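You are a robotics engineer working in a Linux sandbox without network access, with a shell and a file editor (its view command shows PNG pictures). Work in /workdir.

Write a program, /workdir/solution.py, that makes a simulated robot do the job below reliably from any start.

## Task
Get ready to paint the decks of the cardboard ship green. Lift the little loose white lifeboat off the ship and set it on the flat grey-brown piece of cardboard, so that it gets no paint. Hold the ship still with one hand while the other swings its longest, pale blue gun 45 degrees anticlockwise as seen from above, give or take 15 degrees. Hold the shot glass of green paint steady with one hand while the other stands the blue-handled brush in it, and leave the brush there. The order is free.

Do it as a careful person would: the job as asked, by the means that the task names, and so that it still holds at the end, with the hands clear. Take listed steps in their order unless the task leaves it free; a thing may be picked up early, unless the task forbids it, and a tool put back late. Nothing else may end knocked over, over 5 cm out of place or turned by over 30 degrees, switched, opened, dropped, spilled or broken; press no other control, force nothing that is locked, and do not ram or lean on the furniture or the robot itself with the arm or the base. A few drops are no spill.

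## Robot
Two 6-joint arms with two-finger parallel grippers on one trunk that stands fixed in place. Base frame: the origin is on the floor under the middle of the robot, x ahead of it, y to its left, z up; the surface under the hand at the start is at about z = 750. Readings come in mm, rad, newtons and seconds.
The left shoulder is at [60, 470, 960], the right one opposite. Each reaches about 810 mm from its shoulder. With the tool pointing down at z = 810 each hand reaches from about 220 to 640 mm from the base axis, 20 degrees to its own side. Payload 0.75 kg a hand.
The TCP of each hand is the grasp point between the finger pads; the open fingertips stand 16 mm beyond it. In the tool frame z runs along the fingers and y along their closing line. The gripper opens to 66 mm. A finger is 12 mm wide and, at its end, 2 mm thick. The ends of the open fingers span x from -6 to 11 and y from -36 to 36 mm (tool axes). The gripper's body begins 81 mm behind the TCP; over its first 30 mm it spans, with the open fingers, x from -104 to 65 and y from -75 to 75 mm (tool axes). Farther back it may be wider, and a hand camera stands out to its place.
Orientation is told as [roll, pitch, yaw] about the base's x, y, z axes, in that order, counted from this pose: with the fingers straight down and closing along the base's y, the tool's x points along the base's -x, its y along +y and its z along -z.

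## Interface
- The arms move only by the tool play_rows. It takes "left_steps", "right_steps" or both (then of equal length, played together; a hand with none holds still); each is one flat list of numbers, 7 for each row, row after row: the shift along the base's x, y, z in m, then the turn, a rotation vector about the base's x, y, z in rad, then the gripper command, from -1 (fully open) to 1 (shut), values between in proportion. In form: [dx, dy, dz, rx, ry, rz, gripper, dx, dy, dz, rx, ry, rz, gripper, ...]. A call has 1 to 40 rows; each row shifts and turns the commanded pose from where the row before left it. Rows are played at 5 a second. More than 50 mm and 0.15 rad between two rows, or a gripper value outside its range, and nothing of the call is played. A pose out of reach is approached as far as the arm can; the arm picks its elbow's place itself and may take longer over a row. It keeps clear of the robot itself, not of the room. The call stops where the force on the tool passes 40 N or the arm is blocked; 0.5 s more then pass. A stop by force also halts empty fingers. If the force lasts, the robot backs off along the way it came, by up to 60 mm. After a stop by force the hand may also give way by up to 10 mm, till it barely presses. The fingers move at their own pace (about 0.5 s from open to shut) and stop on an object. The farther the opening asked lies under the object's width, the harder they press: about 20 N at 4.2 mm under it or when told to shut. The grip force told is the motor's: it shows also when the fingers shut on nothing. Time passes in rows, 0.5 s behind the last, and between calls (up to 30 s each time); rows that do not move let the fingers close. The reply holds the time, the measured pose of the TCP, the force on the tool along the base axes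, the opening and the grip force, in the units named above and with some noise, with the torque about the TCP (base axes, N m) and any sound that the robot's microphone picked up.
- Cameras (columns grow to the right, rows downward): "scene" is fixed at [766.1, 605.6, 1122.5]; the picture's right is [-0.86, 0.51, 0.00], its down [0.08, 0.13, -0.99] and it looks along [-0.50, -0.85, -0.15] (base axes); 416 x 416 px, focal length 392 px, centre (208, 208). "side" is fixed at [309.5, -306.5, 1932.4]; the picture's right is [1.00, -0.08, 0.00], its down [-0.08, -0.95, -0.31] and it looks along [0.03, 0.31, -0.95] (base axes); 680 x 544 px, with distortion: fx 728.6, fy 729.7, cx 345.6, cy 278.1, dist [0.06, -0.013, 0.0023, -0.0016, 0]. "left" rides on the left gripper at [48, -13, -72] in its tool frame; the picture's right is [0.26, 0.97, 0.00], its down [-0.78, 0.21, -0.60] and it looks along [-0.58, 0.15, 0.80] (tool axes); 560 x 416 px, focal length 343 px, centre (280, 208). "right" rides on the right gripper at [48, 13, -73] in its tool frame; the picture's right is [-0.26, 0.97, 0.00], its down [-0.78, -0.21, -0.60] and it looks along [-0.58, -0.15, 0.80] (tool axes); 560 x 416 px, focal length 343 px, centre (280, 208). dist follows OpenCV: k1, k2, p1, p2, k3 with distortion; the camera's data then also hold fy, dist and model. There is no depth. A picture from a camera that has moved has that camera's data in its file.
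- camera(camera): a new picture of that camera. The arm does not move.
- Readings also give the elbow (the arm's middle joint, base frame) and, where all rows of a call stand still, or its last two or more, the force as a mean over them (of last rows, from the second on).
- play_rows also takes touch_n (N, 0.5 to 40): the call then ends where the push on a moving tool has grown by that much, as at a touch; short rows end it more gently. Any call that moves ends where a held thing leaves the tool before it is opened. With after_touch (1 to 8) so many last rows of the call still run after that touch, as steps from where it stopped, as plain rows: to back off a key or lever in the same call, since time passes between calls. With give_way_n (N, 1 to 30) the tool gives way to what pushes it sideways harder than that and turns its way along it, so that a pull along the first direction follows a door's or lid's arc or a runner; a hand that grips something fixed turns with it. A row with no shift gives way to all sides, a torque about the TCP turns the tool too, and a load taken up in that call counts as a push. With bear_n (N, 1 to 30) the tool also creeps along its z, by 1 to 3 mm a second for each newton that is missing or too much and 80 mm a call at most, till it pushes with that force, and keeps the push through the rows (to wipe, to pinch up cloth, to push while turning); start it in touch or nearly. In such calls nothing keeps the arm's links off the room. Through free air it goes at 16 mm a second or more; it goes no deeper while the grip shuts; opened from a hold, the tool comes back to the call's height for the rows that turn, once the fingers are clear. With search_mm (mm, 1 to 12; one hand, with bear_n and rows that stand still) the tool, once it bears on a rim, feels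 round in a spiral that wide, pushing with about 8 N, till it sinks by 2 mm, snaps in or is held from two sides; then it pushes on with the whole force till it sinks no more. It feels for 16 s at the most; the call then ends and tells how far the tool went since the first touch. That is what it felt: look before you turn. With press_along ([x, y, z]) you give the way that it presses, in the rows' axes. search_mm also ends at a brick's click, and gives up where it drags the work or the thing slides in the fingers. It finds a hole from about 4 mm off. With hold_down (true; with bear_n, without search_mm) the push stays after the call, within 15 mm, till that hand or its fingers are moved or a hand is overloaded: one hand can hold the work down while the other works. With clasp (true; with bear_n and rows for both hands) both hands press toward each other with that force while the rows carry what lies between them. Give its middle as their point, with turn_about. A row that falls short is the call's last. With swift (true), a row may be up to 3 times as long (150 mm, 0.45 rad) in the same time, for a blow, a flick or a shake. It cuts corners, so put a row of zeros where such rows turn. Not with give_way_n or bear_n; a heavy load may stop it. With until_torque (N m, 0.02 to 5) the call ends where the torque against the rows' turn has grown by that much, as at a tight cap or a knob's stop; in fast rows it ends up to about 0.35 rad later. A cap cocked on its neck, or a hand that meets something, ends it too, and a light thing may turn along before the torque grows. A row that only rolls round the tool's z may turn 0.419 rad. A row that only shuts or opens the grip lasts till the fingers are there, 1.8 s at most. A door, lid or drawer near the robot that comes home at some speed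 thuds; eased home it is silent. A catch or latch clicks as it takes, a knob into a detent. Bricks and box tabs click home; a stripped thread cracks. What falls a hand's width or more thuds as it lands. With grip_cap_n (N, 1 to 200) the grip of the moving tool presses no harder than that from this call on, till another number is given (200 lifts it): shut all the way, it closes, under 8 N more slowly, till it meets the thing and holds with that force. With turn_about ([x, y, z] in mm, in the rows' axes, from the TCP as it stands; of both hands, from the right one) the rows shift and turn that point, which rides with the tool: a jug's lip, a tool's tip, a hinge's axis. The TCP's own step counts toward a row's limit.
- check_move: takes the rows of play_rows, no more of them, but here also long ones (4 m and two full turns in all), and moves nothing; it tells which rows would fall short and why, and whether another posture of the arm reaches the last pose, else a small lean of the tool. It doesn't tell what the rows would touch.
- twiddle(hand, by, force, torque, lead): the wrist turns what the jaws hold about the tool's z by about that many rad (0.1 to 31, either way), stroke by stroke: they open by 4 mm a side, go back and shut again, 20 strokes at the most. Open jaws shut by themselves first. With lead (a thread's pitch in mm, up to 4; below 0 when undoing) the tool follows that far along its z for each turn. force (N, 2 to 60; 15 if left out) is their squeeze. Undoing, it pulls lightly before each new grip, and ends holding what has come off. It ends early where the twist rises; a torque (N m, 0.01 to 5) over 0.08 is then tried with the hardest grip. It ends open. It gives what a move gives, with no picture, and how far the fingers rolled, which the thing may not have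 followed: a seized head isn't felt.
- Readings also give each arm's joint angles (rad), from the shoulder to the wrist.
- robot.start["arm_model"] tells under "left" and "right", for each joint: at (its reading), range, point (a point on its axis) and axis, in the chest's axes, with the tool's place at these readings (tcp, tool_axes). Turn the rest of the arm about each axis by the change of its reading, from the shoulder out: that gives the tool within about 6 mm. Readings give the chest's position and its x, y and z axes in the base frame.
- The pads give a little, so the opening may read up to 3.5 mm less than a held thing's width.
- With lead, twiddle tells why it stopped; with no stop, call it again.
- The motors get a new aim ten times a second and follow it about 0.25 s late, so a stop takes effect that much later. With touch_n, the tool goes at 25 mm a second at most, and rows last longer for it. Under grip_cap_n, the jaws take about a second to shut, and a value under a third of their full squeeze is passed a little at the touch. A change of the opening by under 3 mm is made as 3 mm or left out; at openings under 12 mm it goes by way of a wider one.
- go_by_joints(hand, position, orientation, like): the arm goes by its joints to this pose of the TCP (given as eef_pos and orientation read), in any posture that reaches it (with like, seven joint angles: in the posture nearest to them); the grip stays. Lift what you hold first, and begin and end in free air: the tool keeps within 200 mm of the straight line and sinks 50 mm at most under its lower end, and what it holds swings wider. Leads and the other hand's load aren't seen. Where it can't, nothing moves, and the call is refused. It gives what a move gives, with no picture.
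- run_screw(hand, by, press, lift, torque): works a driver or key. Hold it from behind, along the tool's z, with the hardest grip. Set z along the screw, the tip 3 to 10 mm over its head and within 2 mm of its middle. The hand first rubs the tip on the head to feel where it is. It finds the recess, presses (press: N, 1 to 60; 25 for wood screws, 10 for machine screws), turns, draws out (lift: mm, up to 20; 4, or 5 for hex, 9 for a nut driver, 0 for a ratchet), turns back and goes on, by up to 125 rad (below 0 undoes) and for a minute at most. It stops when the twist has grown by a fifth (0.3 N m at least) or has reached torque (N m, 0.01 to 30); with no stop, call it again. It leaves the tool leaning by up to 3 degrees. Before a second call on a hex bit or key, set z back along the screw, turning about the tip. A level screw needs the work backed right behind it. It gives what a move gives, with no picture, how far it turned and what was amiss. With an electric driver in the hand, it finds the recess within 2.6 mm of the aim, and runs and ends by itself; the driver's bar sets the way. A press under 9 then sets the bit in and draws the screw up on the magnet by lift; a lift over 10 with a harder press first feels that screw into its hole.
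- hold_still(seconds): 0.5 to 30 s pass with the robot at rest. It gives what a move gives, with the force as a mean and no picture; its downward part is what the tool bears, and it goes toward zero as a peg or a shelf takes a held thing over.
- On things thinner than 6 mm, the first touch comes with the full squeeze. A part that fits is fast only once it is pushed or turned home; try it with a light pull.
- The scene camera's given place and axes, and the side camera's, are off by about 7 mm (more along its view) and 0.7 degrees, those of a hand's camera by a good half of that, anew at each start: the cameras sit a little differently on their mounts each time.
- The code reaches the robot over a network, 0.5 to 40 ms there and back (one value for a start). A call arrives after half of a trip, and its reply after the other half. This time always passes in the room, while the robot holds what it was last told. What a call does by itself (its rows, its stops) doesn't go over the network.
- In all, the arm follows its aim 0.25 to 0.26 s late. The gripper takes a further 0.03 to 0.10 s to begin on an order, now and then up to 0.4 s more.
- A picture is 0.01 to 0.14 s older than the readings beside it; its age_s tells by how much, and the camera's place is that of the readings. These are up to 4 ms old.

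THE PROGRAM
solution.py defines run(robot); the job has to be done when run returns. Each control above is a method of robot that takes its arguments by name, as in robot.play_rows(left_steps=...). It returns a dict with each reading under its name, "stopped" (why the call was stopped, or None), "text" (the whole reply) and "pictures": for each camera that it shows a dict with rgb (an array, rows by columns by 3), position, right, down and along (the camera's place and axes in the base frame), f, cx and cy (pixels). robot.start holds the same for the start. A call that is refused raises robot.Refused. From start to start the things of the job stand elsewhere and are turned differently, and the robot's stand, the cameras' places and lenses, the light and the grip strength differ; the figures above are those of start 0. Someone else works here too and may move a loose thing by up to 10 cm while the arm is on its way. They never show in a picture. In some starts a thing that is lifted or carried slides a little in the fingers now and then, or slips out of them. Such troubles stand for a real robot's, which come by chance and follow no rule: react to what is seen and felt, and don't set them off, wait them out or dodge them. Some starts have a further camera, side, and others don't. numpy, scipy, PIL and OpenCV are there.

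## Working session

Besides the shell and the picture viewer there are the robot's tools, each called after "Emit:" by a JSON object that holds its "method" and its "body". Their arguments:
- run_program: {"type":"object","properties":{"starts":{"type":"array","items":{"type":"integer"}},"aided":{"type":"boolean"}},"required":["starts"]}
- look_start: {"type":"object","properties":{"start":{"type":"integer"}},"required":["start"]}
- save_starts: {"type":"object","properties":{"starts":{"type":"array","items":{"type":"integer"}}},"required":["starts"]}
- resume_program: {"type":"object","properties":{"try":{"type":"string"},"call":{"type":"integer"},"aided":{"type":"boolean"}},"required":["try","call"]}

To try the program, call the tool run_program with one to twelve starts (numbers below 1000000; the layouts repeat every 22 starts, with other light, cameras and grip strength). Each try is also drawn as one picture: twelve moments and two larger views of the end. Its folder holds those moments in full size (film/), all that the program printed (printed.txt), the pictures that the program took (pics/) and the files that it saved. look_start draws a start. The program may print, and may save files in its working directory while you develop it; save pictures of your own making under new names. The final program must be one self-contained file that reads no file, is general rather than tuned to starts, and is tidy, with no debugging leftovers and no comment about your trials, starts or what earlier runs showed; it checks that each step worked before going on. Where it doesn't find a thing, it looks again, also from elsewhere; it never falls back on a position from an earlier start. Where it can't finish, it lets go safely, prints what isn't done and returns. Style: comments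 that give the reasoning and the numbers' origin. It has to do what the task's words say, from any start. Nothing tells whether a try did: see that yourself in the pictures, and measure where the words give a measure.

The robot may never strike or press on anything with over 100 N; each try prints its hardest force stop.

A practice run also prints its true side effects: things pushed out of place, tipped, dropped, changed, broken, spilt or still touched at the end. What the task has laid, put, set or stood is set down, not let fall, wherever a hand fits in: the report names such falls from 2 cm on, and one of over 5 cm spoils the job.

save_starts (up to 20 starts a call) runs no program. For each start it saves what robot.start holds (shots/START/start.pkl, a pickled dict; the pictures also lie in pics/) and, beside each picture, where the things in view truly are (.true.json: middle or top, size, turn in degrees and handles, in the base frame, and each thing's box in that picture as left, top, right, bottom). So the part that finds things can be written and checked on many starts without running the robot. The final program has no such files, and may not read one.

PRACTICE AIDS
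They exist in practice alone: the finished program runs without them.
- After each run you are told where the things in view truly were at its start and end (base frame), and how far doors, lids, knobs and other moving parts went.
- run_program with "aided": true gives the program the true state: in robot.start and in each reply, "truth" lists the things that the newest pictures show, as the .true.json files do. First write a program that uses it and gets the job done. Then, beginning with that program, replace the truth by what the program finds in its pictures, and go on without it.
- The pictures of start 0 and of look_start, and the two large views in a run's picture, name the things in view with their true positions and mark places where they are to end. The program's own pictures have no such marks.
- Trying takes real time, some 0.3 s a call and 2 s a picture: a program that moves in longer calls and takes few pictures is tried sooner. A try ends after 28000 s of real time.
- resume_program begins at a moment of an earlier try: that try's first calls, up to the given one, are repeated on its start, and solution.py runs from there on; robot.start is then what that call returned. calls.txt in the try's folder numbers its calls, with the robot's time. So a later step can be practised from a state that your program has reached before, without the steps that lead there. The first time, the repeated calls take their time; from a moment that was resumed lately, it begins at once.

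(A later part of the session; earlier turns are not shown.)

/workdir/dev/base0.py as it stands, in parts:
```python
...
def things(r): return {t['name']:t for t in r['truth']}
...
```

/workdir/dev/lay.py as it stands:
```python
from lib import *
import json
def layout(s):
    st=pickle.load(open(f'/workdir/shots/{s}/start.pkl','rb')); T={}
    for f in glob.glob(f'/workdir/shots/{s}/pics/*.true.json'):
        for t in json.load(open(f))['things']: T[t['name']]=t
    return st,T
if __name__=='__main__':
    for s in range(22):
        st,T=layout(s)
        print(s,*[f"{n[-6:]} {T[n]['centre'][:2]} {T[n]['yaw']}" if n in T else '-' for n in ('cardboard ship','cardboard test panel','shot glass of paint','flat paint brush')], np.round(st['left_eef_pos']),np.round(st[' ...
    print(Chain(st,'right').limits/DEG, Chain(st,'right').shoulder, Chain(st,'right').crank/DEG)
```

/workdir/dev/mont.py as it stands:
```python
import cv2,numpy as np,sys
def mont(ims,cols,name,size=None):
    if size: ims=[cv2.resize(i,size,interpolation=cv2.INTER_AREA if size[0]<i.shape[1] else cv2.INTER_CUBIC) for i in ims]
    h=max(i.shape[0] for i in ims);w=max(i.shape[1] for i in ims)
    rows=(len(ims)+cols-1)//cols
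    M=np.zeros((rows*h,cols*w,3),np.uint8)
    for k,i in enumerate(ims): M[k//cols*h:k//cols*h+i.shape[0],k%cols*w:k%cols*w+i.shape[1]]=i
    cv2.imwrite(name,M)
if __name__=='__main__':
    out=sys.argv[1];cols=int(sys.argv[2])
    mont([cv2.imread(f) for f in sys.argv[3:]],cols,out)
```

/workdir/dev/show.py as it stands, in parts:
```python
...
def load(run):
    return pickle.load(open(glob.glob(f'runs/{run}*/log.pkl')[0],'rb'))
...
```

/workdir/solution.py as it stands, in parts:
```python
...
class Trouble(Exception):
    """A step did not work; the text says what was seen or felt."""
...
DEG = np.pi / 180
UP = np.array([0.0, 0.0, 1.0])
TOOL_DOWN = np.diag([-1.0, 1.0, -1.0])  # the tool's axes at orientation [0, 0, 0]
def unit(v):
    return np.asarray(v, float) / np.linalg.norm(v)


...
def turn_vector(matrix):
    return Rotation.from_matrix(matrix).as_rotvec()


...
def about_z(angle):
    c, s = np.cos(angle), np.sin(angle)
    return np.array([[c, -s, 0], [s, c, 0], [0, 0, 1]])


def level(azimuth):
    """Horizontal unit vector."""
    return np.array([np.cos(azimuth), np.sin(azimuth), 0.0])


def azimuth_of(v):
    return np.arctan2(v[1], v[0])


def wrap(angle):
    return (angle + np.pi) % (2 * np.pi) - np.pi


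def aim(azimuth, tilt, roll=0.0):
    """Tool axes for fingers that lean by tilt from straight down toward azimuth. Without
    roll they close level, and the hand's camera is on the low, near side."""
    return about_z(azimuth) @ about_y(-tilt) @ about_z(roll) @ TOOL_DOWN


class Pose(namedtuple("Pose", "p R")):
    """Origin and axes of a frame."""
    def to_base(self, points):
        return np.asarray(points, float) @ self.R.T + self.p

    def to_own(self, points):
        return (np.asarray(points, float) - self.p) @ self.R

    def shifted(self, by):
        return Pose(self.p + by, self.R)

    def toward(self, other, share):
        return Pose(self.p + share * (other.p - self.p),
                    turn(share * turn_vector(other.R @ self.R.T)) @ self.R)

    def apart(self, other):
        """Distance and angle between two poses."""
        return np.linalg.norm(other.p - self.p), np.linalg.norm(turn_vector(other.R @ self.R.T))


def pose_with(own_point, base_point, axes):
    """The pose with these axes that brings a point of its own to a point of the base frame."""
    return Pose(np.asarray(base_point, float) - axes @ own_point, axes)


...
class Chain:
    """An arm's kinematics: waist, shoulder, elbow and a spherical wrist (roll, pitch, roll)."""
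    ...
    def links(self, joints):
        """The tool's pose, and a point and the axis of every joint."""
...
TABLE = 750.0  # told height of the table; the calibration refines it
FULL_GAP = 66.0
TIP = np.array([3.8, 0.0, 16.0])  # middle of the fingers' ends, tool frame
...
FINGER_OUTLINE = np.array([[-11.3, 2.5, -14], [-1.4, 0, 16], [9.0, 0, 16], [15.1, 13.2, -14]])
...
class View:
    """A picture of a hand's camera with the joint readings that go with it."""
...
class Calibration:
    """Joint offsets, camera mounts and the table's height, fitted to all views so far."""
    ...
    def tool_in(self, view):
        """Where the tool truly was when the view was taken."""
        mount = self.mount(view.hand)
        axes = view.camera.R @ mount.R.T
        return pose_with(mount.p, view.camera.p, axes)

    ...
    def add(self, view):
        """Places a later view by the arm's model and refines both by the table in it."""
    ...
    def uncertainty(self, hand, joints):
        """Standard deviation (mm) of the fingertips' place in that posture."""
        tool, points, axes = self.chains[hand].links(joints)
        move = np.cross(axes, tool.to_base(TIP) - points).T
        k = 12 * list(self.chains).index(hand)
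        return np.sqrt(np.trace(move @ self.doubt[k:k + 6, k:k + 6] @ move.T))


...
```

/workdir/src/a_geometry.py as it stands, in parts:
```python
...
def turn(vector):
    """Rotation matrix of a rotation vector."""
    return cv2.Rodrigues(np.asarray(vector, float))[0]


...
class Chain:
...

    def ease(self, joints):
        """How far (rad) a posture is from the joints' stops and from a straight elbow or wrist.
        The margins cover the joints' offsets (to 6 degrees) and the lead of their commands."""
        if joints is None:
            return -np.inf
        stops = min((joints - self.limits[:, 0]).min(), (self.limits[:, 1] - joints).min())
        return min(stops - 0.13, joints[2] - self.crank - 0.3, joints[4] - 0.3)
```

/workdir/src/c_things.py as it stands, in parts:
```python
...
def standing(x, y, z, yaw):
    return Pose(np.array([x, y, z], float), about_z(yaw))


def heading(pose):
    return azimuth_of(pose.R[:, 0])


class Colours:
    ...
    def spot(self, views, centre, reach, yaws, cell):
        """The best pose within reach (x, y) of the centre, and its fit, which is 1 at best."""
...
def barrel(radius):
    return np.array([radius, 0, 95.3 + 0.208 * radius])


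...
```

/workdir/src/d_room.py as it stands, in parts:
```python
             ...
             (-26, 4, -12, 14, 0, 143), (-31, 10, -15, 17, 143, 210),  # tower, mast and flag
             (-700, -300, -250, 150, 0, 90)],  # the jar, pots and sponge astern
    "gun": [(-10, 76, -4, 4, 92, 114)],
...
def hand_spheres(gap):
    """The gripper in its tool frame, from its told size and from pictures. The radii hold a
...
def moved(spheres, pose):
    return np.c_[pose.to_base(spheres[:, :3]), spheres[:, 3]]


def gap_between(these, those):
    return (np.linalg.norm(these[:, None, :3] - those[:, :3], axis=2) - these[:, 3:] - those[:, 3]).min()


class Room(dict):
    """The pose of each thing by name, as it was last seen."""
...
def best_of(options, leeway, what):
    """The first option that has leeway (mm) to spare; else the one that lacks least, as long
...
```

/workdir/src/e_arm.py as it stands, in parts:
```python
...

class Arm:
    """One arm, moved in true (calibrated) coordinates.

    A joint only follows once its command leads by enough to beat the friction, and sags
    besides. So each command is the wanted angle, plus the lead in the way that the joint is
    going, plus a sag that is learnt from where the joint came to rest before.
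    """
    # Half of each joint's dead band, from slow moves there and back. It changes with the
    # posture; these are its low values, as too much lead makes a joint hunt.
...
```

```bash
cd /workdir && python - <<'E'
import re
p='src/e_arm.py'; s=open(p).read()
s=s[:s.index('class Arm:')]+'''TRANSIT = 30.0  # clearance on the way: a long move may end 18 mm low before the sag is learnt


def backed(pose, distance):
    """The pose drawn back along the fingers."""
    return pose.shifted(-distance * pose.R[:, 2])


def between(start, end, step):
    """Poses along a straight move, about step mm apart; a rad counts as 250 mm."""
    distance, angle = start.apart(end)
    count = int(max(distance, 250 * angle) / step) + 1
    return [start.toward(end, (k + 1) / count) for k in range(count)]


class Arm:
    """One arm, moved in true (calibrated) coordinates.

    A joint only follows once its command leads by enough to beat the friction, and sags
    besides. So each command is the wanted angle, plus the lead in the way that the joint is
    going, plus a sag that is learnt from where the joint came to rest before.
    """
    # Half of each joint's dead band, from slow moves there and back. It changes with the
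    # posture; these are its low values, as too much lead makes a joint hunt.
    LEAD = np.array([0.10, 1.05, 0.2, 0.05, 0.15, 0.0]) * DEG

    def __init__(self, robot, hand, calibration, room):
        self.robot, self.hand, self.calibration, self.room = robot, hand, calibration, room
        self.chain = calibration.chains[hand]
        self.side = self.chain.signs[0]  # 1 for the right arm, -1 for the left
        self.other = None
        self.grip = -1.0
        self.load = np.zeros((0, 4))  # spheres round what the hand carries, tool frame
        self.bias = np.zeros(3)  # where the last picture showed the tool, less where the model has it
        self.read(robot.start)
        self.rebase()

    def read(self, reply):
        # The tool's pose is read more finely than the joints, so they are worked out from it.
        axes = Rotation.from_euler("xyz", reply[self.hand + "_orientation"]).as_matrix() @ TOOL_DOWN
        self.reading = self.chain.solve(Pose(np.array(reply[self.hand + "_eef_pos"]), axes))
        self.gap = reply[self.hand + "_finger_gap"]

    def rebase(self):
        """At the start and after a stop, the command stands where the arm is."""
        self.command = self.chain.pose(self.reading)
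        self.going, self.sag = np.zeros(6), np.zeros(6)

    @property
    def joints(self):
        return self.reading + self.calibration.offsets(self.hand)

    @property
    def pose(self):
        return self.chain.pose(self.joints).shifted(self.bias)

    def solve(self, pose):
        return self.chain.solve(pose.shifted(-self.bias))

    def posture(self, pose):
        joints = self.solve(pose)
        if self.chain.ease(joints) < -0.1:
            raise Trouble(f"the {self.hand} hand can't reach {np.round(pose.p)}")
        return joints

    def bearing(self, point):
        """The azimuth in which the arm reaches for a point."""
        return azimuth_of(point - self.chain.shoulder)

    def spheres(self, joints, gap=None):
        tool, points, _ = self.chain.links(joints)
        own = np.r_[hand_spheres(self.gap if gap is None else gap), self.load]
        return np.r_[moved(own, tool), rod(points[3], points[2], 45, 6)] + [*self.bias, 0]

    def clearance(self, joints, gap=None, without=()):
        spheres = self.spheres(joints, gap)
        least = self.room.clearance(spheres, without)
        if "other arm" not in without:
            least = min(least, gap_between(spheres, self.other.spheres(self.other.joints)))
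        return least

    def leeway(self, poses, gap=None, without=(), margin=0.0):
        """The least room (mm) at these poses, beyond the margin. A joint that is 0.01 rad from
        the end of its range counts like 1 mm."""
        postures = [self.solve(pose) for pose in poses]
        ease = 100 * min(self.chain.ease(joints) for joints in postures)
        if ease < -10:
            return ease
        return min(ease, min(self.clearance(joints, gap, without) for joints in postures) - margin)

    def play(self, commands, **options):
        """Plays commanded poses, a row each unless they are too far apart for that."""
        rows = []
        for command in commands:
            distance, angle = self.command.apart(command)
            parts = int(max(distance / 45, angle / 0.14)) + 1  # a row may be 50 mm and 0.15 rad
            rows += parts * [[*(command.p - self.command.p) / 1000 / parts,
                              *turn_vector(command.R @ self.command.R.T) / parts, self.grip]]
            self.command = command
        for k in range(0, len(rows), 40):
            steps = np.ravel(rows[k:k + 40]).tolist()
            reply = self.robot.play_rows(**{self.hand + "_steps": steps}, **options)
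            self.read(reply)
            if reply["stopped"] or any("as far as the arm can" in key for key in reply):
                self.rebase()
                raise Trouble(f"the {self.hand} arm was stopped ({reply['stopped'] or 'out of reach'})")

    def follow(self, postures, learn=1.0):
        """Goes through true joint angles, resting every few rows to learn the sag anew."""
        for leg in np.array_split(postures, -(-len(postures) // 7)):
            offsets, before, commands = self.calibration.offsets(self.hand), self.joints, []
            for joints in leg:
                # The lead changes sides over the first 0.2 degrees of a move the other way.
                self.going = np.clip(self.going + (joints - before) / (0.1 * DEG), -1, 1)
                before = joints
                commands.append(self.chain.pose(joints - offsets + self.sag + self.going * self.LEAD))
            self.play(commands + commands[-1:])
            self.sag = np.clip(self.sag + learn * (leg[-1] - self.joints), -5 * DEG, 5 * DEG)

    def line(self, pose, step=12, learn=1.0):
        """Straight to a pose, at step mm a row."""
        self.follow([self.posture(pose) for pose in between(self.pose, pose, step)], learn)

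    def approach(self, pose, start=None):
        """Along the line from start to a pose in ever shorter legs, each making good what the
        last one missed. The joints keep their way, and so their friction: this lands within 1 mm."""
        start = start or self.pose
        for left in (0.6, 0.3, 0.12, 0.0):
            self.line(pose.toward(start, left), step=4, learn=0.7)
        if self.miss(pose) > 1.5:
            self.line(pose, learn=0.7)

    def miss(self, pose):
        return np.linalg.norm(self.pose.to_base(TIP) - pose.to_base(TIP))

    def swing(self, start, end):
        """Postures of a move in which all joints turn evenly, the tool at most 28 mm a row."""
        distance, _ = self.chain.pose(start).apart(self.chain.pose(end))
        count = int(max(distance, 250 * np.abs(end - start).max()) / 28) + 1
        return list(np.linspace(start, end, count + 1)[1:])

    def travel(self, pose):
        """To a pose by the joints, which can't lead through a straight wrist. The shoulder is
        raised at either end as far as it takes to pass over everything."""
        start, end = self.joints, self.posture(pose)
        margin = min(TRANSIT, self.clearance(start) - 1, self.clearance(end) - 1)

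        def routes():
            for lifts in sorted(itertools.product((0, 0.1, 0.2, 0.35, 0.55), repeat=2), key=sum):
                a, b = start - [0, lifts[0], 0, 0, 0, 0], end - [0, lifts[1], 0, 0, 0, 0]
                yield [self.swing(*ends) for ends in ((start, a), (a, b), (b, end)) if np.any(np.subtract(*ends))]

        def leeway(route):
            return min(min(self.clearance(joints) - margin, 100 * self.chain.ease(joints) + 10)
                       for leg in route for joints in leg) if route else 0

        for leg in best_of(routes(), leeway, f"for the {self.hand} arm to get to {np.round(pose.p)}"):
            self.follow(leg)

    def park(self):
        """High up at its own side, clear of the table and of the other arm's work."""
        self.travel(Pose(np.array([300, -480 * self.side, 1090]), aim(0, 0)))

    def set_gap(self, gap, **options):
        """Moves the fingers and waits for them: they start up to 0.5 s late and take 0.5 s,
        or 1 s when their force is capped."""
        grip = float(np.clip(1 - 2 * gap / FULL_GAP, -1, 1))
        if grip != self.grip:
            self.grip = grip
            self.play([self.command] * (8 if options else 4), **options)

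    def picture(self):
        """A view from where the arm has come to rest."""
        self.read(self.robot.hold_still(seconds=0.5))
        picture = self.robot.camera(camera=self.hand)["pictures"][self.hand]
        return View(self.hand, picture, self.reading, self.gap)
'''
open(p,'w').write(s)
E
cat > src/f_search.py <<'E'


# --------------------------------------------------------------------------------------
# Looking for the things.
# --------------------------------------------------------------------------------------

# Where the right hand looks from at first, mirrored for the left: place, then azimuth, tilt
# and roll in degrees. All are well over the mast, and each joint turns between them.
SURVEY = [((290, -230, 1030), 70, -12, 0), ((330, -190, 1010), 50, 5, -40), ((400, -260, 1020), 100, 12, 10),
          ((330, -50, 1015), 5, 10, 20), ((260, -90, 1040), 60, -15, 50), ((350, -340, 1050), 20, -8, -20)]
# The part of the table in front of both arms: its middle and half its size.
FIELD, FIELD_REACH = (430, -60), (290, 340)
MOVED = (120, 120)  # someone may move a thing by 10 cm


class Eyes:
    """Keeps the room up to date. Each finder takes views, a centre and a reach, and gives the
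    thing's pose or None. The least fits lie about midway between those of the thing in a poor
    view and those of the best other spot on the table."""

    def __init__(self, arms, calibration, room):
        self.arms, self.calibration, self.room = arms, calibration, room
        self.finders = {"ship": self.ship, "gun": self.gun, "lifeboat": self.lifeboat,
                        "panel": self.panel, "brush": self.brush, "glass": self.glass}

    def on_table(self, place):
        return np.array([place[0], place[1], self.calibration.table])

    def ship(self, views, centre, reach):
        if "ship" in self.room:
            pose, fit = SHIP_EDGES.fit(views, self.room["ship"], (6, 6), 3 * DEG, 2)
            if fit > 0.42:
                return pose
        pose, rough = SHIP_COLOURS.spot(views, self.on_table(centre), np.add(reach, 150),
                                        np.arange(0, 360, 4) * DEG, 4)
        pose, fit = SHIP_EDGES.fit(views, pose, (12, 12), 5 * DEG, 3)
        return pose if rough > 0.6 and fit > 0.42 else None

    def gun(self, views, centre, reach):
        ship = self.ship(views, centre, reach)
        if ship:
            self.room["ship"] = ship
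            pose, fit = GUN_EDGES.fit(views, Pose(ship.to_base(GUN_PIVOT), ship.R), (0, 0), 100 * DEG, 2)
            return pose if fit > 0.5 else None

    def lifeboat(self, views, centre, reach):
        ship = self.ship(views, centre, reach)
        if ship:
            self.room["ship"] = ship
            deck = Pose(ship.to_base([-152, 0, DECK]), ship.R)
            pose, fit = BOAT_EDGES.fit(views, deck, (36, 24), np.pi, 2)
            if fit > 0.3:
                return pose

    def panel(self, views, centre, reach):
        pose, fit = PANEL_COLOURS.spot(views, self.on_table(centre), reach, np.arange(0, 180, 5) * DEG, 3)
        return pose if fit > 0.45 else None

    def brush(self, views, centre, reach):
        pose, rough = BRUSH_COLOURS.spot(views, self.on_table(centre), reach, np.arange(0, 360, 2) * DEG, 2)
        pose, fit = BRUSH_EDGES.fit(views, pose, (0, 4), 2 * DEG, 1)
        return pose if rough > 0.35 and fit > 0.5 else None

    def glass(self, views, centre, reach):
        pose, rough = GLASS_COLOURS.spot(views, self.on_table(centre), reach, [0], 2)
        pose, fit = GLASS_EDGES.fit(views, pose, (8, 8), 0, 1)
        return pose if rough > 0.3 and fit > 0.4 else None

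    def tour(self, round_):
        """Views of the whole field from both hands; each round has other viewpoints."""
        views = []
        for arm in self.arms:
            arm.other.park()
            for (x, y, z), azimuth, tilt, roll in SURVEY:
                place = np.array([x, arm.side * (y + 10) - 10, z + 15 * round_])
                arm.travel(Pose(place, aim(arm.side * (azimuth - 12 * round_) * DEG, tilt * DEG,
                                           arm.side * roll * DEG)))
                views.append(arm.picture())
        self.arms[-1].park()
        return views

    def survey(self):
        """Calibrates both arms and finds what stands on the table."""
        views, names = [], ("ship", "gun", "panel", "brush", "glass")
        for round_ in range(3):
            views += self.tour(round_)
            self.calibration.start(views)
            self.room["table"] = standing(0, 0, self.calibration.table, 0)
            # A good calibration leaves the fingertips about 1 mm in doubt.
            sound = all(self.calibration.uncertainty(arm.hand, arm.joints) < 3 for arm in self.arms)
            if sound and all([self.note(name, views, FIELD, FIELD_REACH) for name in names]):
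                return
        if not sound or "ship" not in self.room:
            raise Trouble("the cameras don't show the table and the ship well enough")

    def note(self, name, views, centre=None, reach=MOVED):
        """Seeks a thing in these views, near its last place unless told otherwise."""
        pose = self.finders[name](views, self.room[name].p if centre is None else centre, reach)
        if pose:
            self.room[name] = pose
        return pose

    def look(self, arm):
        view = arm.picture()
        self.calibration.add(view)
        arm.bias = self.calibration.tool_in(view).p - arm.chain.pose(arm.joints).p
        return view

    def look_at(self, arm, point, distance=150, aside=0.0):
        """A view of a point that lies this far ahead of the fingers, and a little beyond them."""
        ahead = np.array([-0.25, 0, 1]) * distance
        options = (pose_with(ahead, point, aim(arm.bearing(point) + arm.side * (aside + more) * DEG, tilt * DEG))
                   for more in (0, 20, -20, 40) for tilt in (20, 35, 5, 45))
        arm.travel(best_of(options, lambda pose: arm.leeway([pose], margin=TRANSIT), "to look from"))
        return self.look(arm)

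    def search(self, name, arm):
        """Looks round a thing's last place from several sides."""
        views = []
        for distance, aside in ((150, 20), (230, -10), (200, 50)):
            point = self.room[name].to_base(MIDDLES.get(name, np.zeros(3)))
            views.append(self.look_at(arm, point, distance, aside))
            if self.note(name, views[-1:]) or len(views) > 1 and self.note(name, views, reach=(250, 250)):
                return self.room[name]
        raise Trouble(f"the {name} is not to be seen")


MIDDLES = {"gun": barrel(30), "ship": np.array([-60, 0, 60])}
E
cat > src/g_job.py <<'E'


# --------------------------------------------------------------------------------------
# The job.
# --------------------------------------------------------------------------------------

STANDOFF = 35.0  # the last look is from this far: near, but the fingers are still clear
GENTLE = 10.0  # grip force (N) for cardboard and glass


def low_grasp(point, axes, height):
    """The pose whose fingertips are centred over a point, their low corners this far above it."""
    pose = pose_with(TIP, point, axes)
    corners = pose.to_base(FINGER_OUTLINE[1:3])
    return pose.shifted((point[2] + height - corners[:, 2].min()) * UP)


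class Job:
    def __init__(self, robot):
        calibration = Calibration({hand: Chain(robot.start, hand) for hand in ("right", "left")})
        self.room = Room(table=standing(0, 0, TABLE, 0), stand=standing(0, 0, TABLE, 0))
        self.arms = self.right, self.left = [Arm(robot, hand, calibration, self.room)
                                             for hand in calibration.chains]
        self.right.other, self.left.other = self.left, self.right
        self.eyes = Eyes(self.arms, calibration, self.room)

    def close_in(self, arm, name, plan, gap):
        """Brings the fingers round a thing, to the pose that plan gives for where it is. The
        thing may have been moved meanwhile, so the hand looks again from close by."""
        for _ in range(5):
            pose = plan()
            arm.set_gap(FULL_GAP)
            arm.travel(backed(pose, 2 * STANDOFF))
            arm.line(backed(pose, STANDOFF), step=6)
            if self.eyes.note(name, [self.eyes.look(arm)]):
                anew = plan()
                distance, angle = anew.apart(pose)
                if distance < 8 and angle < 8 * DEG:
                    arm.set_gap(gap)
                    arm.approach(anew, backed(anew, STANDOFF))
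                    return anew
                arm.line(backed(pose, 2 * STANDOFF))
            else:
                arm.line(backed(pose, 2 * STANDOFF))
                self.eyes.search(name, arm)
        raise Trouble(f"the {name} is never where it was seen before")

    def way_in(self, arm, pose, gap, without=()):
        """The leeway of close_in for this pose."""
        return min(arm.leeway([pose, backed(pose, STANDOFF / 2)], gap, without),
                   arm.leeway([backed(pose, STANDOFF)], FULL_GAP, without, 5),
                   arm.leeway([backed(pose, 2 * STANDOFF)], FULL_GAP, without, 15))

    def shut_on(self, arm, name, force, widths):
        arm.set_gap(0, grip_cap_n=force)
        self.check_hold(arm, name, widths)

    def check_hold(self, arm, name, widths):
        if not widths[0] < arm.gap < widths[1]:
            raise Trouble(f"the {arm.hand} fingers are {arm.gap:.0f} mm apart, so they don't hold the {name}")

    def release(self, arm, gap):
        arm.set_gap(gap)
        arm.load = arm.load[:0]
        arm.line(backed(arm.pose, 2 * STANDOFF), step=6)

    # ---- The lifeboat ----

    BOAT_GAP = 28.0  # 6 mm to spare on each side, and narrow enough to fit beside the ship's rail
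    BOAT_WIDTHS = (10, 20)  # it is 16 mm wide, and the pads give up to 3.5 mm

    def boat_grasp(self):
        """Across the boat, the fingers leaning toward the bow so that the hand clears the mast."""
        arm, boat = self.right, self.room["lifeboat"]
        along = heading(boat)
        along += np.pi * (np.cos(along - arm.bearing(boat.p) - 30 * DEG) < 0)
        options = (low_grasp(boat.p + shift * level(along), aim(along + flip, tilt * DEG), 2)
                   for flip in (0, np.pi) for shift in (0, -6, 6, -12, 12) for tilt in (25, 35, 15, 45, 0))
        return best_of(options, lambda pose: self.way_in(arm, pose, self.BOAT_GAP), "to grasp the lifeboat")

    def boat_place(self, grasp, boat):
        """The hand's pose with the boat on the panel, as near its middle as there is room for."""
        arm, panel = self.right, self.room["panel"]
        natural = arm.bearing(panel.p) - azimuth_of(-grasp.R[:, 0])
        options = (pose_with(grasp.to_own(boat.p), panel.to_base([x, y, 2.3]), about_z(natural + more * DEG) @ grasp.R)
                   for x, y in sorted(itertools.product((0, 20, -20, 35, -35), (0, 12, -12)), key=np.linalg.norm)
                   for more in (0, -20, 20, -40, 40, -60, 60, -80))

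        def leeway(pose):
            return min(arm.leeway([pose, pose.shifted(20 * UP), backed(pose, 2 * STANDOFF)], self.BOAT_GAP, ["table"], 12),
                       arm.leeway([pose], self.BOAT_GAP))

        return best_of(options, leeway, "to set the lifeboat down")

    def carry_low(self, arm, end):
        """Sideways off the ship, then down and on close over the table, round what is in the way."""
        start = arm.pose
        onward = azimuth_of(end.p - start.p)

        def routes():
            for rise, distance, veer in itertools.product((0, 60), (0, 90, 130, 180), (0, 30, -30, 60, -60, 90)):
                out = start.shifted(distance * level(onward + veer * DEG))
                yield [start, out, out.shifted((end.p[2] + rise - out.p[2]) * UP), end.shifted(rise * UP), end]

        def leeway(route):
            poses = [pose for a, b in zip(route, route[1:]) for pose in between(a, b, 20)]
            return arm.leeway(poses, margin=min(12, arm.clearance(arm.joints) - 1))

        route = best_of(routes(), leeway, "to carry the lifeboat")
        for a, b in zip(route, route[1:]):
            if max(a.apart(b)) > 0.01:
                arm.line(b, step=14)

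    def move_lifeboat(self):
        arm, ship = self.right, self.room["ship"]
        self.room["lifeboat"] = Pose(ship.to_base([-152, 0, DECK]), ship.R)
        self.eyes.search("lifeboat", arm)
        self.close_in(arm, "lifeboat", self.boat_grasp, self.BOAT_GAP)
        self.shut_on(arm, "lifeboat", GENTLE, self.BOAT_WIDTHS)
        grasp, boat = arm.pose, self.room["lifeboat"]
        arm.load = np.c_[grasp.to_own(boat.to_base(np.linspace([-17, 0, 6], [17, 0, 6], 4))), [6] * 4]
        arm.line(backed(grasp, 8).shifted(10 * UP), step=4)
        for _ in range(4):
            place, panel = self.boat_place(grasp, boat), self.room["panel"]
            self.carry_low(arm, place.shifted(20 * UP))
            self.eyes.note("panel", [self.eyes.look(arm)])
            if panel.apart(self.room["panel"])[0] < 15:
                break
        self.check_hold(arm, "lifeboat", self.BOAT_WIDTHS)
        arm.approach(place)
        self.release(arm, self.BOAT_GAP)
        arm.set_gap(FULL_GAP)
        self.eyes.look(arm)
        self.eyes.look_at(arm, place.p)

    # ---- The gun ----

    def gun_angle(self):
        return wrap(heading(self.room["gun"]) - heading(self.room["ship"]))

    def tower_grasp(self):
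        """From astern round the tower, between the bridge (105 mm up) and the platform (147)."""
        arm, ship = self.right, self.room["ship"]
        options = (pose_with(np.array([2, 0, 5]), ship.to_base([-11, 1.2, 125]), aim(heading(ship), tilt * DEG))
                   for tilt in (60, 55, 65, 50, 70))
        return best_of(options, lambda pose: self.way_in(arm, pose, 44), "to hold the ship")

    def straddle(self, gun, fingers):
        """The pose with the fingers in this direction and the barrel 10 mm deep between them,
        20 mm from its muzzle."""
        across = unit(np.cross(gun.R @ (barrel(1) - barrel(0)), fingers.T[2]))
        across *= np.sign(across @ fingers.T[1])
        axes = np.c_[np.cross(across, fingers.T[2]), across, fingers.T[2]]
        return pose_with(np.array([3.8, 0, 6]), gun.to_base(barrel(55)), axes)

    def arc(self, fingers, angle):
        gun = self.room["gun"]
        return [self.straddle(Pose(gun.p, about_z(part) @ gun.R), fingers)
                for part in np.linspace(0, angle, 2 + int(abs(angle) / (4 * DEG)))]

    def swing_gun(self):
        holder, mover = self.right, self.left
        self.eyes.search("gun", mover)
        goal = self.gun_angle() + 45 * DEG
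        self.eyes.search("ship", holder)
        self.close_in(holder, "ship", self.tower_grasp, 44)
        self.shut_on(holder, "ship", GENTLE, (14, 28))
        for _ in range(3):
            gun, angle = self.room["gun"], goal - self.gun_angle()
            if abs(angle) < 5 * DEG:
                break
            facing = heading(gun) + angle / 2 + np.pi

            def leeway(fingers):
                poses = self.arc(fingers, angle)
                return min(self.way_in(mover, poses[0], 26, ["gun"]), self.way_in(mover, poses[-1], 26, ["gun"]),
                           mover.leeway(poses[::3], 13, ["gun"]))

            fingers = best_of((aim(facing + more * DEG, tilt * DEG) for more in (0, 10, 20, 30, 40)
                               for tilt in (35, 45, 52)), leeway, "to swing the gun")
            self.close_in(mover, "gun", lambda: self.straddle(self.room["gun"], fingers), 26)
            mover.set_gap(13)
            angle = goal - self.gun_angle()
            poses = self.arc(fingers, angle + np.sign(angle) * (13 - 4.3) / 2 / 55)
            mover.follow([mover.posture(pose) for pose in poses[1:]], learn=0.7)
            self.release(mover, 26)
            mover.set_gap(FULL_GAP)
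            self.eyes.search("gun", mover)
        self.release(holder, 44)
        print("gun", self.gun_angle() / DEG, goal / DEG)
E
cat > dev/hooks.py <<'E'


# ---- dev hooks ----
import pickle, time, traceback
LOG = []
def install(robot):
    np.set_printoptions(precision=1, suppress=True, linewidth=200)
    pic = Arm.picture
    def picture(self):
        v = pic(self)
        LOG.append(dict(tag='s' if not self.calibration.mounts else str(len(LOG)), hand=v.hand, pic=dict(rgb=v.rgb, f=v.focal, cx=280., cy=208., position=v.told.p, right=v.told.R[:, 0], down=v.told.R[:, 1], along=v.told.R[:, 2]), joints=v.joints, gap=v.gap, room={k: tuple(p) for k, p in self.room.items()}))
        return v
    Arm.picture = picture
    FITS = []
    for cls, name in ((Edges, 'fit'), (Colours, 'spot')):
        def wrapit(f, name):
            def g(self, *a, **k):
                r = f(self, *a, **k); FITS.append(f'{name[0]}{r[1]:.2f}'); return r
            return g
        setattr(cls, name, wrapit(getattr(cls, name), name))
    note = Eyes.note
    def note2(self, name, views, *a, **k):
        old = self.room.get(name); FITS.clear()
        r = note(self, name, views, *a, **k)
        if len(views) < 6 or not r: print(f' {len(LOG)-1}:{name}', *FITS, 'NONE' if not r else (r.p.round() if not old else f'd{old.to_own(r.p)[:2]} {wrap(heading(r)-heading(old))/DEG:.0f}'))
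        return r
    Eyes.note = note2
    app = Arm.approach
    def app2(self, pose, *a, **k):
        app(self, pose, *a, **k); print(' approach', self.hand, self.pose.to_base(TIP) - pose.to_base(TIP), 'bias', self.bias)
    Arm.approach = app2
    ch = Job.check_hold
    def ch2(self, arm, name, w):
        print(' hold', name, arm.gap); ch(self, arm, name, w)
    Job.check_hold = ch2
def dump(robot):
    st = {k: v for k, v in robot.start.items() if k != 'pictures'}
    pickle.dump(dict(log=LOG, start=st), open('log.pkl', 'wb'))
E
cat > dev/r1.py <<'E'
def run(robot):
    install(robot)
    job = Job(robot)
    try:
        job.eyes.survey()
        job.move_lifeboat()
        job.swing_gun()
        for a in job.arms: a.park()
    except Exception: print(traceback.format_exc()[-900:])
    finally: dump(robot)
E
cat > dev/build.sh <<'E'
#!/bin/bash
cd /workdir; if [ -n "$1" ]; then cat src/*.py dev/hooks.py dev/$1.py > solution.py; else cat src/*.py > solution.py; fi; python -m py_compile solution.py && wc -l solution.py
E
chmod +x dev/build.sh; dev/build.sh r1
```

```text
1317 solution.py
```

```bash
cd /workdir/dev && cat > fake.py <<'E'
from lay import *
import traceback,time
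class Fake:
    def __init__(s,st):
        s.start=st; s.P={}; s.gap={}; s.hold={'left':0,'right':0}; s.t=0; s.calls=0
        for h in ('left','right'):
            s.P[h]=Pose(np.array(st[h+'_eef_pos'],float),Rotation.from_euler('xyz',st[h+'_orientation']).as_matrix()@TOOL_DOWN); s.gap[h]=66
    def reply(s):
        r={'stopped':None}
        for h,P in s.P.items():
            r[h+'_eef_pos']=P.p; r[h+'_orientation']=Rotation.from_matrix(P.R@TOOL_DOWN).as_euler('xyz'); r[h+'_finger_gap']=s.gap[h]
        return r
    def play_rows(s,**k):
        s.calls+=1
        for h in s.P:
            if h+'_steps' in k:
                for r in np.reshape(k[h+'_steps'],(-1,7)):
                    s.P[h]=Pose(s.P[h].p+r[:3]*1000,turn(r[3:6])@s.P[h].R); s.gap[h]=max(s.hold[h],33*(1-r[6])); s.t+=.2
        s.t+=.5
        return s.reply()
    def hold_still(s,seconds): return s.reply()
Arm.LEAD=np.zeros(6)
def setup(s,rng=None):
    st,T=layout(s); rb=Fake(st); job=Job(rb); room=job.room
    def P(n,z,dy=0): c=T[n]['centre']; return standing(c[0],c[1],750+z,T[n]['yaw']*DEG+dy)
    true=dict(ship=P('cardboard ship',0,np.pi),panel=P('cardboard test panel',0),glass=P('shot glass of paint',0),brush=P('flat paint brush',0))
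    sh=true['ship']; true['gun']=Pose(sh.to_base(GUN_PIVOT),sh.R)
    true['lifeboat']=Pose(sh.to_base([-152,-1,50]),about_z(6*DEG)@sh.R)
    if rng: true['lifeboat']=Pose(sh.to_base([rng.uniform(-180,-125),rng.uniform(-12,12),50]),about_z(rng.uniform(-20,20)*DEG)@sh.R)
    E=job.eyes
    for n in list(E.finders): E.finders[n]=(lambda n: lambda *a: true[n])(n)
    Arm.picture=lambda self: None
    E.look=lambda arm: None
    E.tour(0)
    for n in ('ship','gun','panel','glass','brush'): room[n]=true[n]
    W={'lifeboat':14,'ship':20,'glass':41,'brush':6}
    so=job.shut_on
    def shut(arm,name,*a): rb.hold[arm.hand]=W[name]; so(arm,name,*a); rb.hold[arm.hand]=0; rb.keep=name; rb.hold[arm.hand]=W[name]
    job.shut_on=shut
    sg=Arm.set_gap
    def setg(arm):
        def f(gap,**o):
            if gap>0: rb.hold[arm.hand]=0
            if gap==13: rb.sw=True
            if gap==26 and getattr(rb,'sw',0): true['gun']=Pose(true['gun'].p,about_z(45*DEG)@true['gun'].R); rb.sw=False
            sg(arm,gap,**o)
        return f
    for a in job.arms: a.set_gap=setg(a)
    return job,rb,true
NOTES=[]
_b=best_of
def best_of(options,leeway,what):
    n=[0]; 
    def l(o): n[0]+=1; return leeway(o)
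    r=_b(options,l,what); s=leeway(r)
    if n[0]>1 and (s<0 or 'get to' not in what and 'look' not in what): NOTES.append(f"{what[:22]}#{n[0]}:{s:.0f}")
    return r
import lib; lib.best_of=best_of
if __name__=='__main__':
    steps=sys.argv[1].split(',')
    for s in (map(int,sys.argv[2].split(',')) if len(sys.argv)>2 and sys.argv[2]!='all' else range(22)):
        NOTES.clear(); t=time.time()
        try:
            job,rb,true=setup(s,np.random.default_rng(s) if len(sys.argv)>3 else None)
            for n in steps: getattr(job,n)()
            for a in job.arms: a.park()
        except Trouble as e: NOTES.append('FAIL '+str(e)+' @'+' '.join(f.name for f in traceback.extract_tb(e.__traceback__)[1:-2]))
        print(s,'%.0fs %d calls cpu%.1f'%(rb.t,rb.calls,time.time()-t),*dict.fromkeys(NOTES),sep=' | ')
E
python fake.py move_lifeboat,swing_gun 2>&1 | grep -v '^gun'
```

```text
0 | 121s 66 calls cpu0.9 | to set the lifeboat do#7:2 | to carry the lifeboat#32:1 | FAIL there is no room to hold the ship @swing_gun close_in tower_grasp
1 | 175s 100 calls cpu0.8 | to set the lifeboat do#5:2 | to carry the lifeboat#25:2 | to hold the ship#3:1
2 | 118s 64 calls cpu0.8 | to set the lifeboat do#5:2 | to carry the lifeboat#32:3 | FAIL there is no room to hold the ship @swing_gun close_in tower_grasp
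3 | 177s 100 calls cpu1.0 | to set the lifeboat do#7:2 | to carry the lifeboat#32:1 | to hold the ship#3:1
4 | 173s 97 calls cpu0.9 | to set the lifeboat do#7:2 | to carry the lifeboat#32:2 | to hold the ship#3:1
5 | 171s 95 calls cpu0.8 | to set the lifeboat do#5:2 | to carry the lifeboat#25:2 | to hold the ship#3:1
6 | 176s 100 calls cpu1.0 | to set the lifeboat do#7:2 | to carry the lifeboat#8:0 | to hold the ship#3:1
7 | 175s 99 calls cpu1.0 | to set the lifeboat do#31:2 | to carry the lifeboat#25:1 | to hold the ship#3:1
8 | 175s 100 calls cpu1.0 | to set the lifeboat do#5:2 | to carry the lifeboat#32:5 | to hold the ship#3:1
9 | 120s 66 calls cpu0.9 | to set the lifeboat do#7:2 | to carry the lifeboat#32:2 | FAIL there is no room to hold the ship @swing_gun close_in tower_grasp
10 | 176s 100 calls cpu1.0 | to set the lifeboat do#5:2 | to carry the lifeboat#32:4 | to hold the ship#3:1
11 | 174s 99 calls cpu0.9 | to set the lifeboat do#5:2 | to carry the lifeboat#25:1 | to hold the ship#3:1
12 | 118s 64 calls cpu0.9 | to set the lifeboat do#3:2 | to carry the lifeboat#32:3 | FAIL there is no room to hold the ship @swing_gun close_in tower_grasp
13 | 176s 100 calls cpu1.1 | to set the lifeboat do#5:1 | to carry the lifeboat#34:5 | to hold the ship#3:1
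14 | 182s 103 calls cpu0.9 | to set the lifeboat do#8:2 | to carry the lifeboat#25:2 | to hold the ship#3:1
15 | 118s 64 calls cpu0.7 | to set the lifeboat do#5:2 | to carry the lifeboat#25:2 | FAIL there is no room to hold the ship @swing_gun close_in tower_grasp
16 | 173s 96 calls cpu0.9 | to set the lifeboat do#7:2 | to carry the lifeboat#25:2 | to hold the ship#3:1
17 | 120s 65 calls cpu0.9 | to set the lifeboat do#5:2 | to carry the lifeboat#34:5 | FAIL there is no room to hold the ship @swing_gun close_in tower_grasp
18 | 174s 99 calls cpu0.9 | to set the lifeboat do#5:2 | to carry the lifeboat#25:2 | to hold the ship#3:1
19 | 176s 99 calls cpu1.1 | to set the lifeboat do#7:2 | to carry the lifeboat#34:5 | to hold the ship#3:1
20 | 174s 99 calls cpu1.1 | to carry the lifeboat#34:5 | to hold the ship#3:1
21 | 120s 65 calls cpu0.9 | to set the lifeboat do#5:2 | to carry the lifeboat#32:5 | FAIL there is no room to hold the ship @swing_gun close_in tower_grasp
```

```bash
cd /workdir && python - <<'E'
p='src/g_job.py'; s=open(p).read()
s=s.replace("natural = arm.bearing(panel.p) - azimuth_of(-grasp.R[:, 0])","natural = arm.bearing(panel.p) - arm.bearing(grasp.p)")
s=s.replace("for more in (0, -20, 20, -40, 40, -60, 60, -80))","for more in (0, -15, 15, -30, 30, -45, 45))")
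open(p,'w').write(s)
E
cd dev; cat > t12.py <<'E'
from fake import *
job,rb,true=setup(0); arm=job.right; ship=true['ship']
for tilt in (50,55,60,65,70,75):
    pose=pose_with(np.array([2, 0, 5]), ship.to_base([-11, 1.2, 125]), aim(heading(ship), tilt * DEG)); q=arm.solve(pose)
    if q is None: print(tilt,'none'); continue
    S=arm.spheres(q,44); c=[job.room.clearance(s[None]) for s in S]
    print(tilt,q/DEG,round(arm.chain.ease(q),2),np.argmin(c),round(min(c),1),[round(x) for x in (arm.leeway([backed(pose,17)],44),arm.leeway([backed(pose,35)],66),arm.leeway([backed(pose,70)],66))])
print(arm.chain.upper,arm.chain.fore)
E
python t12.py; python fake.py move_lifeboat
```

```text
50 none
55 [ 32.95  70.11  22.17  49.06  57.49 -67.14] -0.13 14 -2.0 [-2, 6, 18]
60 [ 32.23  66.88  31.55  58.55  52.89 -77.01] -0.08 14 -0.6 [1, 8, 19]
65 [ 31.58  65.82  36.74  67.85  50.84 -85.97] -0.06 14 0.7 [2, 8, 18]
70 [ 31.04  65.78  40.05  76.89  50.36 -94.33] -0.06 20 -4.5 [1, 7, 17]
75 [  30.61   66.48   42.03   85.38   51.07 -101.88] -0.07 20 -12.9 [-5, 5, 14]
305.83668844662833 300.00754990499826
0 | 120s 66 calls cpu0.7 | to carry the lifeboat#32:2
1 | 116s 64 calls cpu0.6 | to carry the lifeboat#25:2
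2 | 117s 64 calls cpu0.6 | to carry the lifeboat#32:2
3 | 118s 65 calls cpu0.7 | to carry the lifeboat#32:1
4 | 116s 63 calls cpu0.7 | to carry the lifeboat#32:2
5 | 114s 62 calls cpu0.5 | to carry the lifeboat#25:2
6 | 116s 64 calls cpu0.4 | to carry the lifeboat#8:0
7 | 116s 64 calls cpu0.6 | to set the lifeboat do#3:2 | to carry the lifeboat#25:1
8 | 118s 65 calls cpu0.6 | to carry the lifeboat#32:5
9 | 119s 66 calls cpu0.7 | to carry the lifeboat#32:2
10 | 118s 65 calls cpu0.6 | to carry the lifeboat#32:4
11 | 115s 63 calls cpu0.5 | to carry the lifeboat#25:1
12 | 118s 65 calls cpu0.6 | to carry the lifeboat#32:3
13 | 119s 65 calls cpu0.7 | to carry the lifeboat#34:5
14 | 114s 64 calls cpu0.5 | to set the lifeboat do#9:2 | to carry the lifeboat#25:2
15 | 116s 64 calls cpu0.5 | to carry the lifeboat#25:2
16 | 114s 62 calls cpu0.5 | to carry the lifeboat#25:2
17 | 119s 65 calls cpu0.7 | to carry the lifeboat#34:5
18 | 114s 63 calls cpu0.5 | to carry the lifeboat#25:2
19 | 120s 66 calls cpu0.6 | to carry the lifeboat#34:5
20 | 119s 65 calls cpu0.6 | to carry the lifeboat#34:5
21 | 119s 66 calls cpu0.6 | to carry the lifeboat#32:5
```

```bash
cd /workdir && python - <<'E'
p='src/a_geometry.py'; s=open(p).read()
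old=s[s.index('    def ease(self'):]
new='''    def ease(self, joints):
        """How far (rad) a posture is from the joints' stops and from a straight elbow or wrist.
        The margins cover the joints' offsets (to 6 degrees in the wrist) and their commands' lead."""
        if joints is None:
            return -np.inf
        stops = np.minimum(joints - self.limits[:, 0], self.limits[:, 1] - joints)
        stops -= [0.08, 0.045, 0.06, 0.13, 0.13, 0.13]
        return min(stops.min(), joints[2] - self.crank - 0.3, joints[4] - 0.3)
'''
open(p,'w').write(s.replace(old,new))
E
cd dev; cat > t12.py <<'E'
from fake import *
job,rb,true=setup(int(sys.argv[1])); arm=job.right
cl=job.carry_low
def c2(arm,end):
    start=arm.pose; out=start.shifted(90*level(azimuth_of(end.p-start.p))); route=[start,out,out.shifted((end.p[2]-out.p[2])*UP),end]
    print(arm.clearance(arm.joints))
    for pose in [p for a,b in zip(route,route[1:]) for p in between(a,b,30)]:
        q=arm.solve(pose); S=arm.spheres(q); c=[job.room.clearance(s[None]) for s in S]
        print(pose.p,q/DEG,round(arm.chain.ease(q),2),np.argmin(c),round(min(c),1))
job.carry_low=c2
try: job.move_lifeboat()
except Trouble as e: print(e)
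E
python t12.py 1
```

```text
13.56133687777967
[ 547.65 -175.29  837.55] [ 23.32  44.62  67.51  26.55  60.24 -78.49] 0.4 29 14.6
[ 525.18 -176.62  837.55] [ 24.19  40.46  75.41  27.52  56.55 -79.66] 0.47 26 18.1
[ 502.72 -177.94  837.55] [ 25.12  36.69  82.48  28.53  53.24 -80.66] 0.54 9 29.0
[ 480.26 -179.27  837.55] [ 26.14  33.21  88.95  29.59  50.21 -81.53] 0.58 20 37.6
[ 480.26 -179.27  815.08] [ 26.14  35.6   89.63  30.94  47.56 -83.58] 0.53 20 20.2
[ 480.26 -179.27  792.6 ] [ 26.14  38.16  89.98  32.4   45.07 -85.7 ] 0.49 20 8.5
[ 453.96 -180.82  792.6 ] [ 27.23  35.19  95.89  34.09  43.37 -89.63] 0.46 20 5.0
[ 427.65 -182.37  792.6 ] [ 28.43  32.4  101.4   35.77  41.82 -93.39] 0.43 20 1.7
[ 401.35 -183.92  792.6 ] [ 29.79  29.77 106.59  37.43  40.39 -96.99] 0.41 20 -1.3
[ 375.04 -185.47  792.6 ] [  31.31   27.27  111.49   39.09   39.05 -100.42] 0.38 20 -0.5
[ 348.74 -187.02  792.6 ] [  33.02   24.91  116.13   40.77   37.78 -103.67] 0.36 20 12.8
[ 322.43 -188.57  792.6 ] [  34.95   22.65  120.52   42.48   36.55 -106.72] 0.34 26 22.3
[ 296.13 -190.12  792.6 ] [  37.12   20.51  124.69   44.25   35.34 -109.57] 0.32 26 22.3
```

```bash
cd /workdir && python - <<'E'
p='src/d_room.py'; s=open(p).read()
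s=s.replace("(-700, -300, -250, 150, 0, 90)],  # the jar, pots and sponge astern","(-700, -310, -250, 150, 0, 52), (-700, -330, -250, -20, 0, 90)],  # sponge, pots and jar astern")
open(p,'w').write(s)
E
cd dev; python fake.py move_lifeboat,swing_gun all r | grep -v ^gun
```

```text
0 | 174s 98 calls cpu0.5 | to set the lifeboat do#5:2 | to carry the lifeboat#8:2 | to hold the ship#3:1
1 | 171s 97 calls cpu0.5 | to carry the lifeboat#7:4 | to hold the ship#3:1
2 | 173s 98 calls cpu0.5 | to carry the lifeboat#7:4 | to hold the ship#3:1
3 | 176s 99 calls cpu0.5 | to carry the lifeboat#7:1 | to hold the ship#3:1
4 | 175s 98 calls cpu0.6 | to grasp the lifeboat#2:2 | to carry the lifeboat#16:2 | to hold the ship#3:1
5 | 170s 95 calls cpu0.5 | to carry the lifeboat#7:6 | to hold the ship#3:1
6 | 176s 100 calls cpu0.5 | to set the lifeboat do#3:2 | to carry the lifeboat#10:2 | to hold the ship#3:1
7 | 175s 99 calls cpu0.4 | to set the lifeboat do#3:2 | to carry the lifeboat#7:8 | to hold the ship#3:1
8 | 173s 98 calls cpu0.4 | to carry the lifeboat#7:2 | to hold the ship#3:1
9 | 177s 100 calls cpu0.6 | to set the lifeboat do#3:2 | to carry the lifeboat#18:6 | to hold the ship#3:1
10 | 180s 102 calls cpu0.8 | to grasp the lifeboat#2:2 | to carry the lifeboat#36:6 | to hold the ship#3:1
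11 | 173s 98 calls cpu0.4 | to carry the lifeboat#7:2 | to hold the ship#3:1
12 | 171s 97 calls cpu0.5 | to carry the lifeboat#7:2 | to hold the ship#3:1
13 | 173s 98 calls cpu0.5 | to carry the lifeboat#7:6 | to hold the ship#3:1
14 | 175s 100 calls cpu0.5 | to carry the lifeboat#14:2 | to hold the ship#3:1
15 | 171s 96 calls cpu0.4 | to carry the lifeboat#7:4 | to hold the ship#3:1
16 | 171s 96 calls cpu0.5 | to set the lifeboat do#3:2 | to carry the lifeboat#7:3 | to hold the ship#3:1
17 | 173s 97 calls cpu0.5 | to carry the lifeboat#10:1 | to hold the ship#3:1
18 | 171s 97 calls cpu0.4 | to carry the lifeboat#7:2 | to hold the ship#3:1
19 | 173s 97 calls cpu0.5 | to set the lifeboat do#3:1 | to carry the lifeboat#8:2 | to hold the ship#3:1
20 | 173s 98 calls cpu0.5 | to carry the lifeboat#8:2 | to hold the ship#3:1
21 | 174s 98 calls cpu0.5 | to carry the lifeboat#8:4 | to hold the ship#3:1
```

```bash
cd /workdir && dev/build.sh r1
```

```text
1318 solution.py
```

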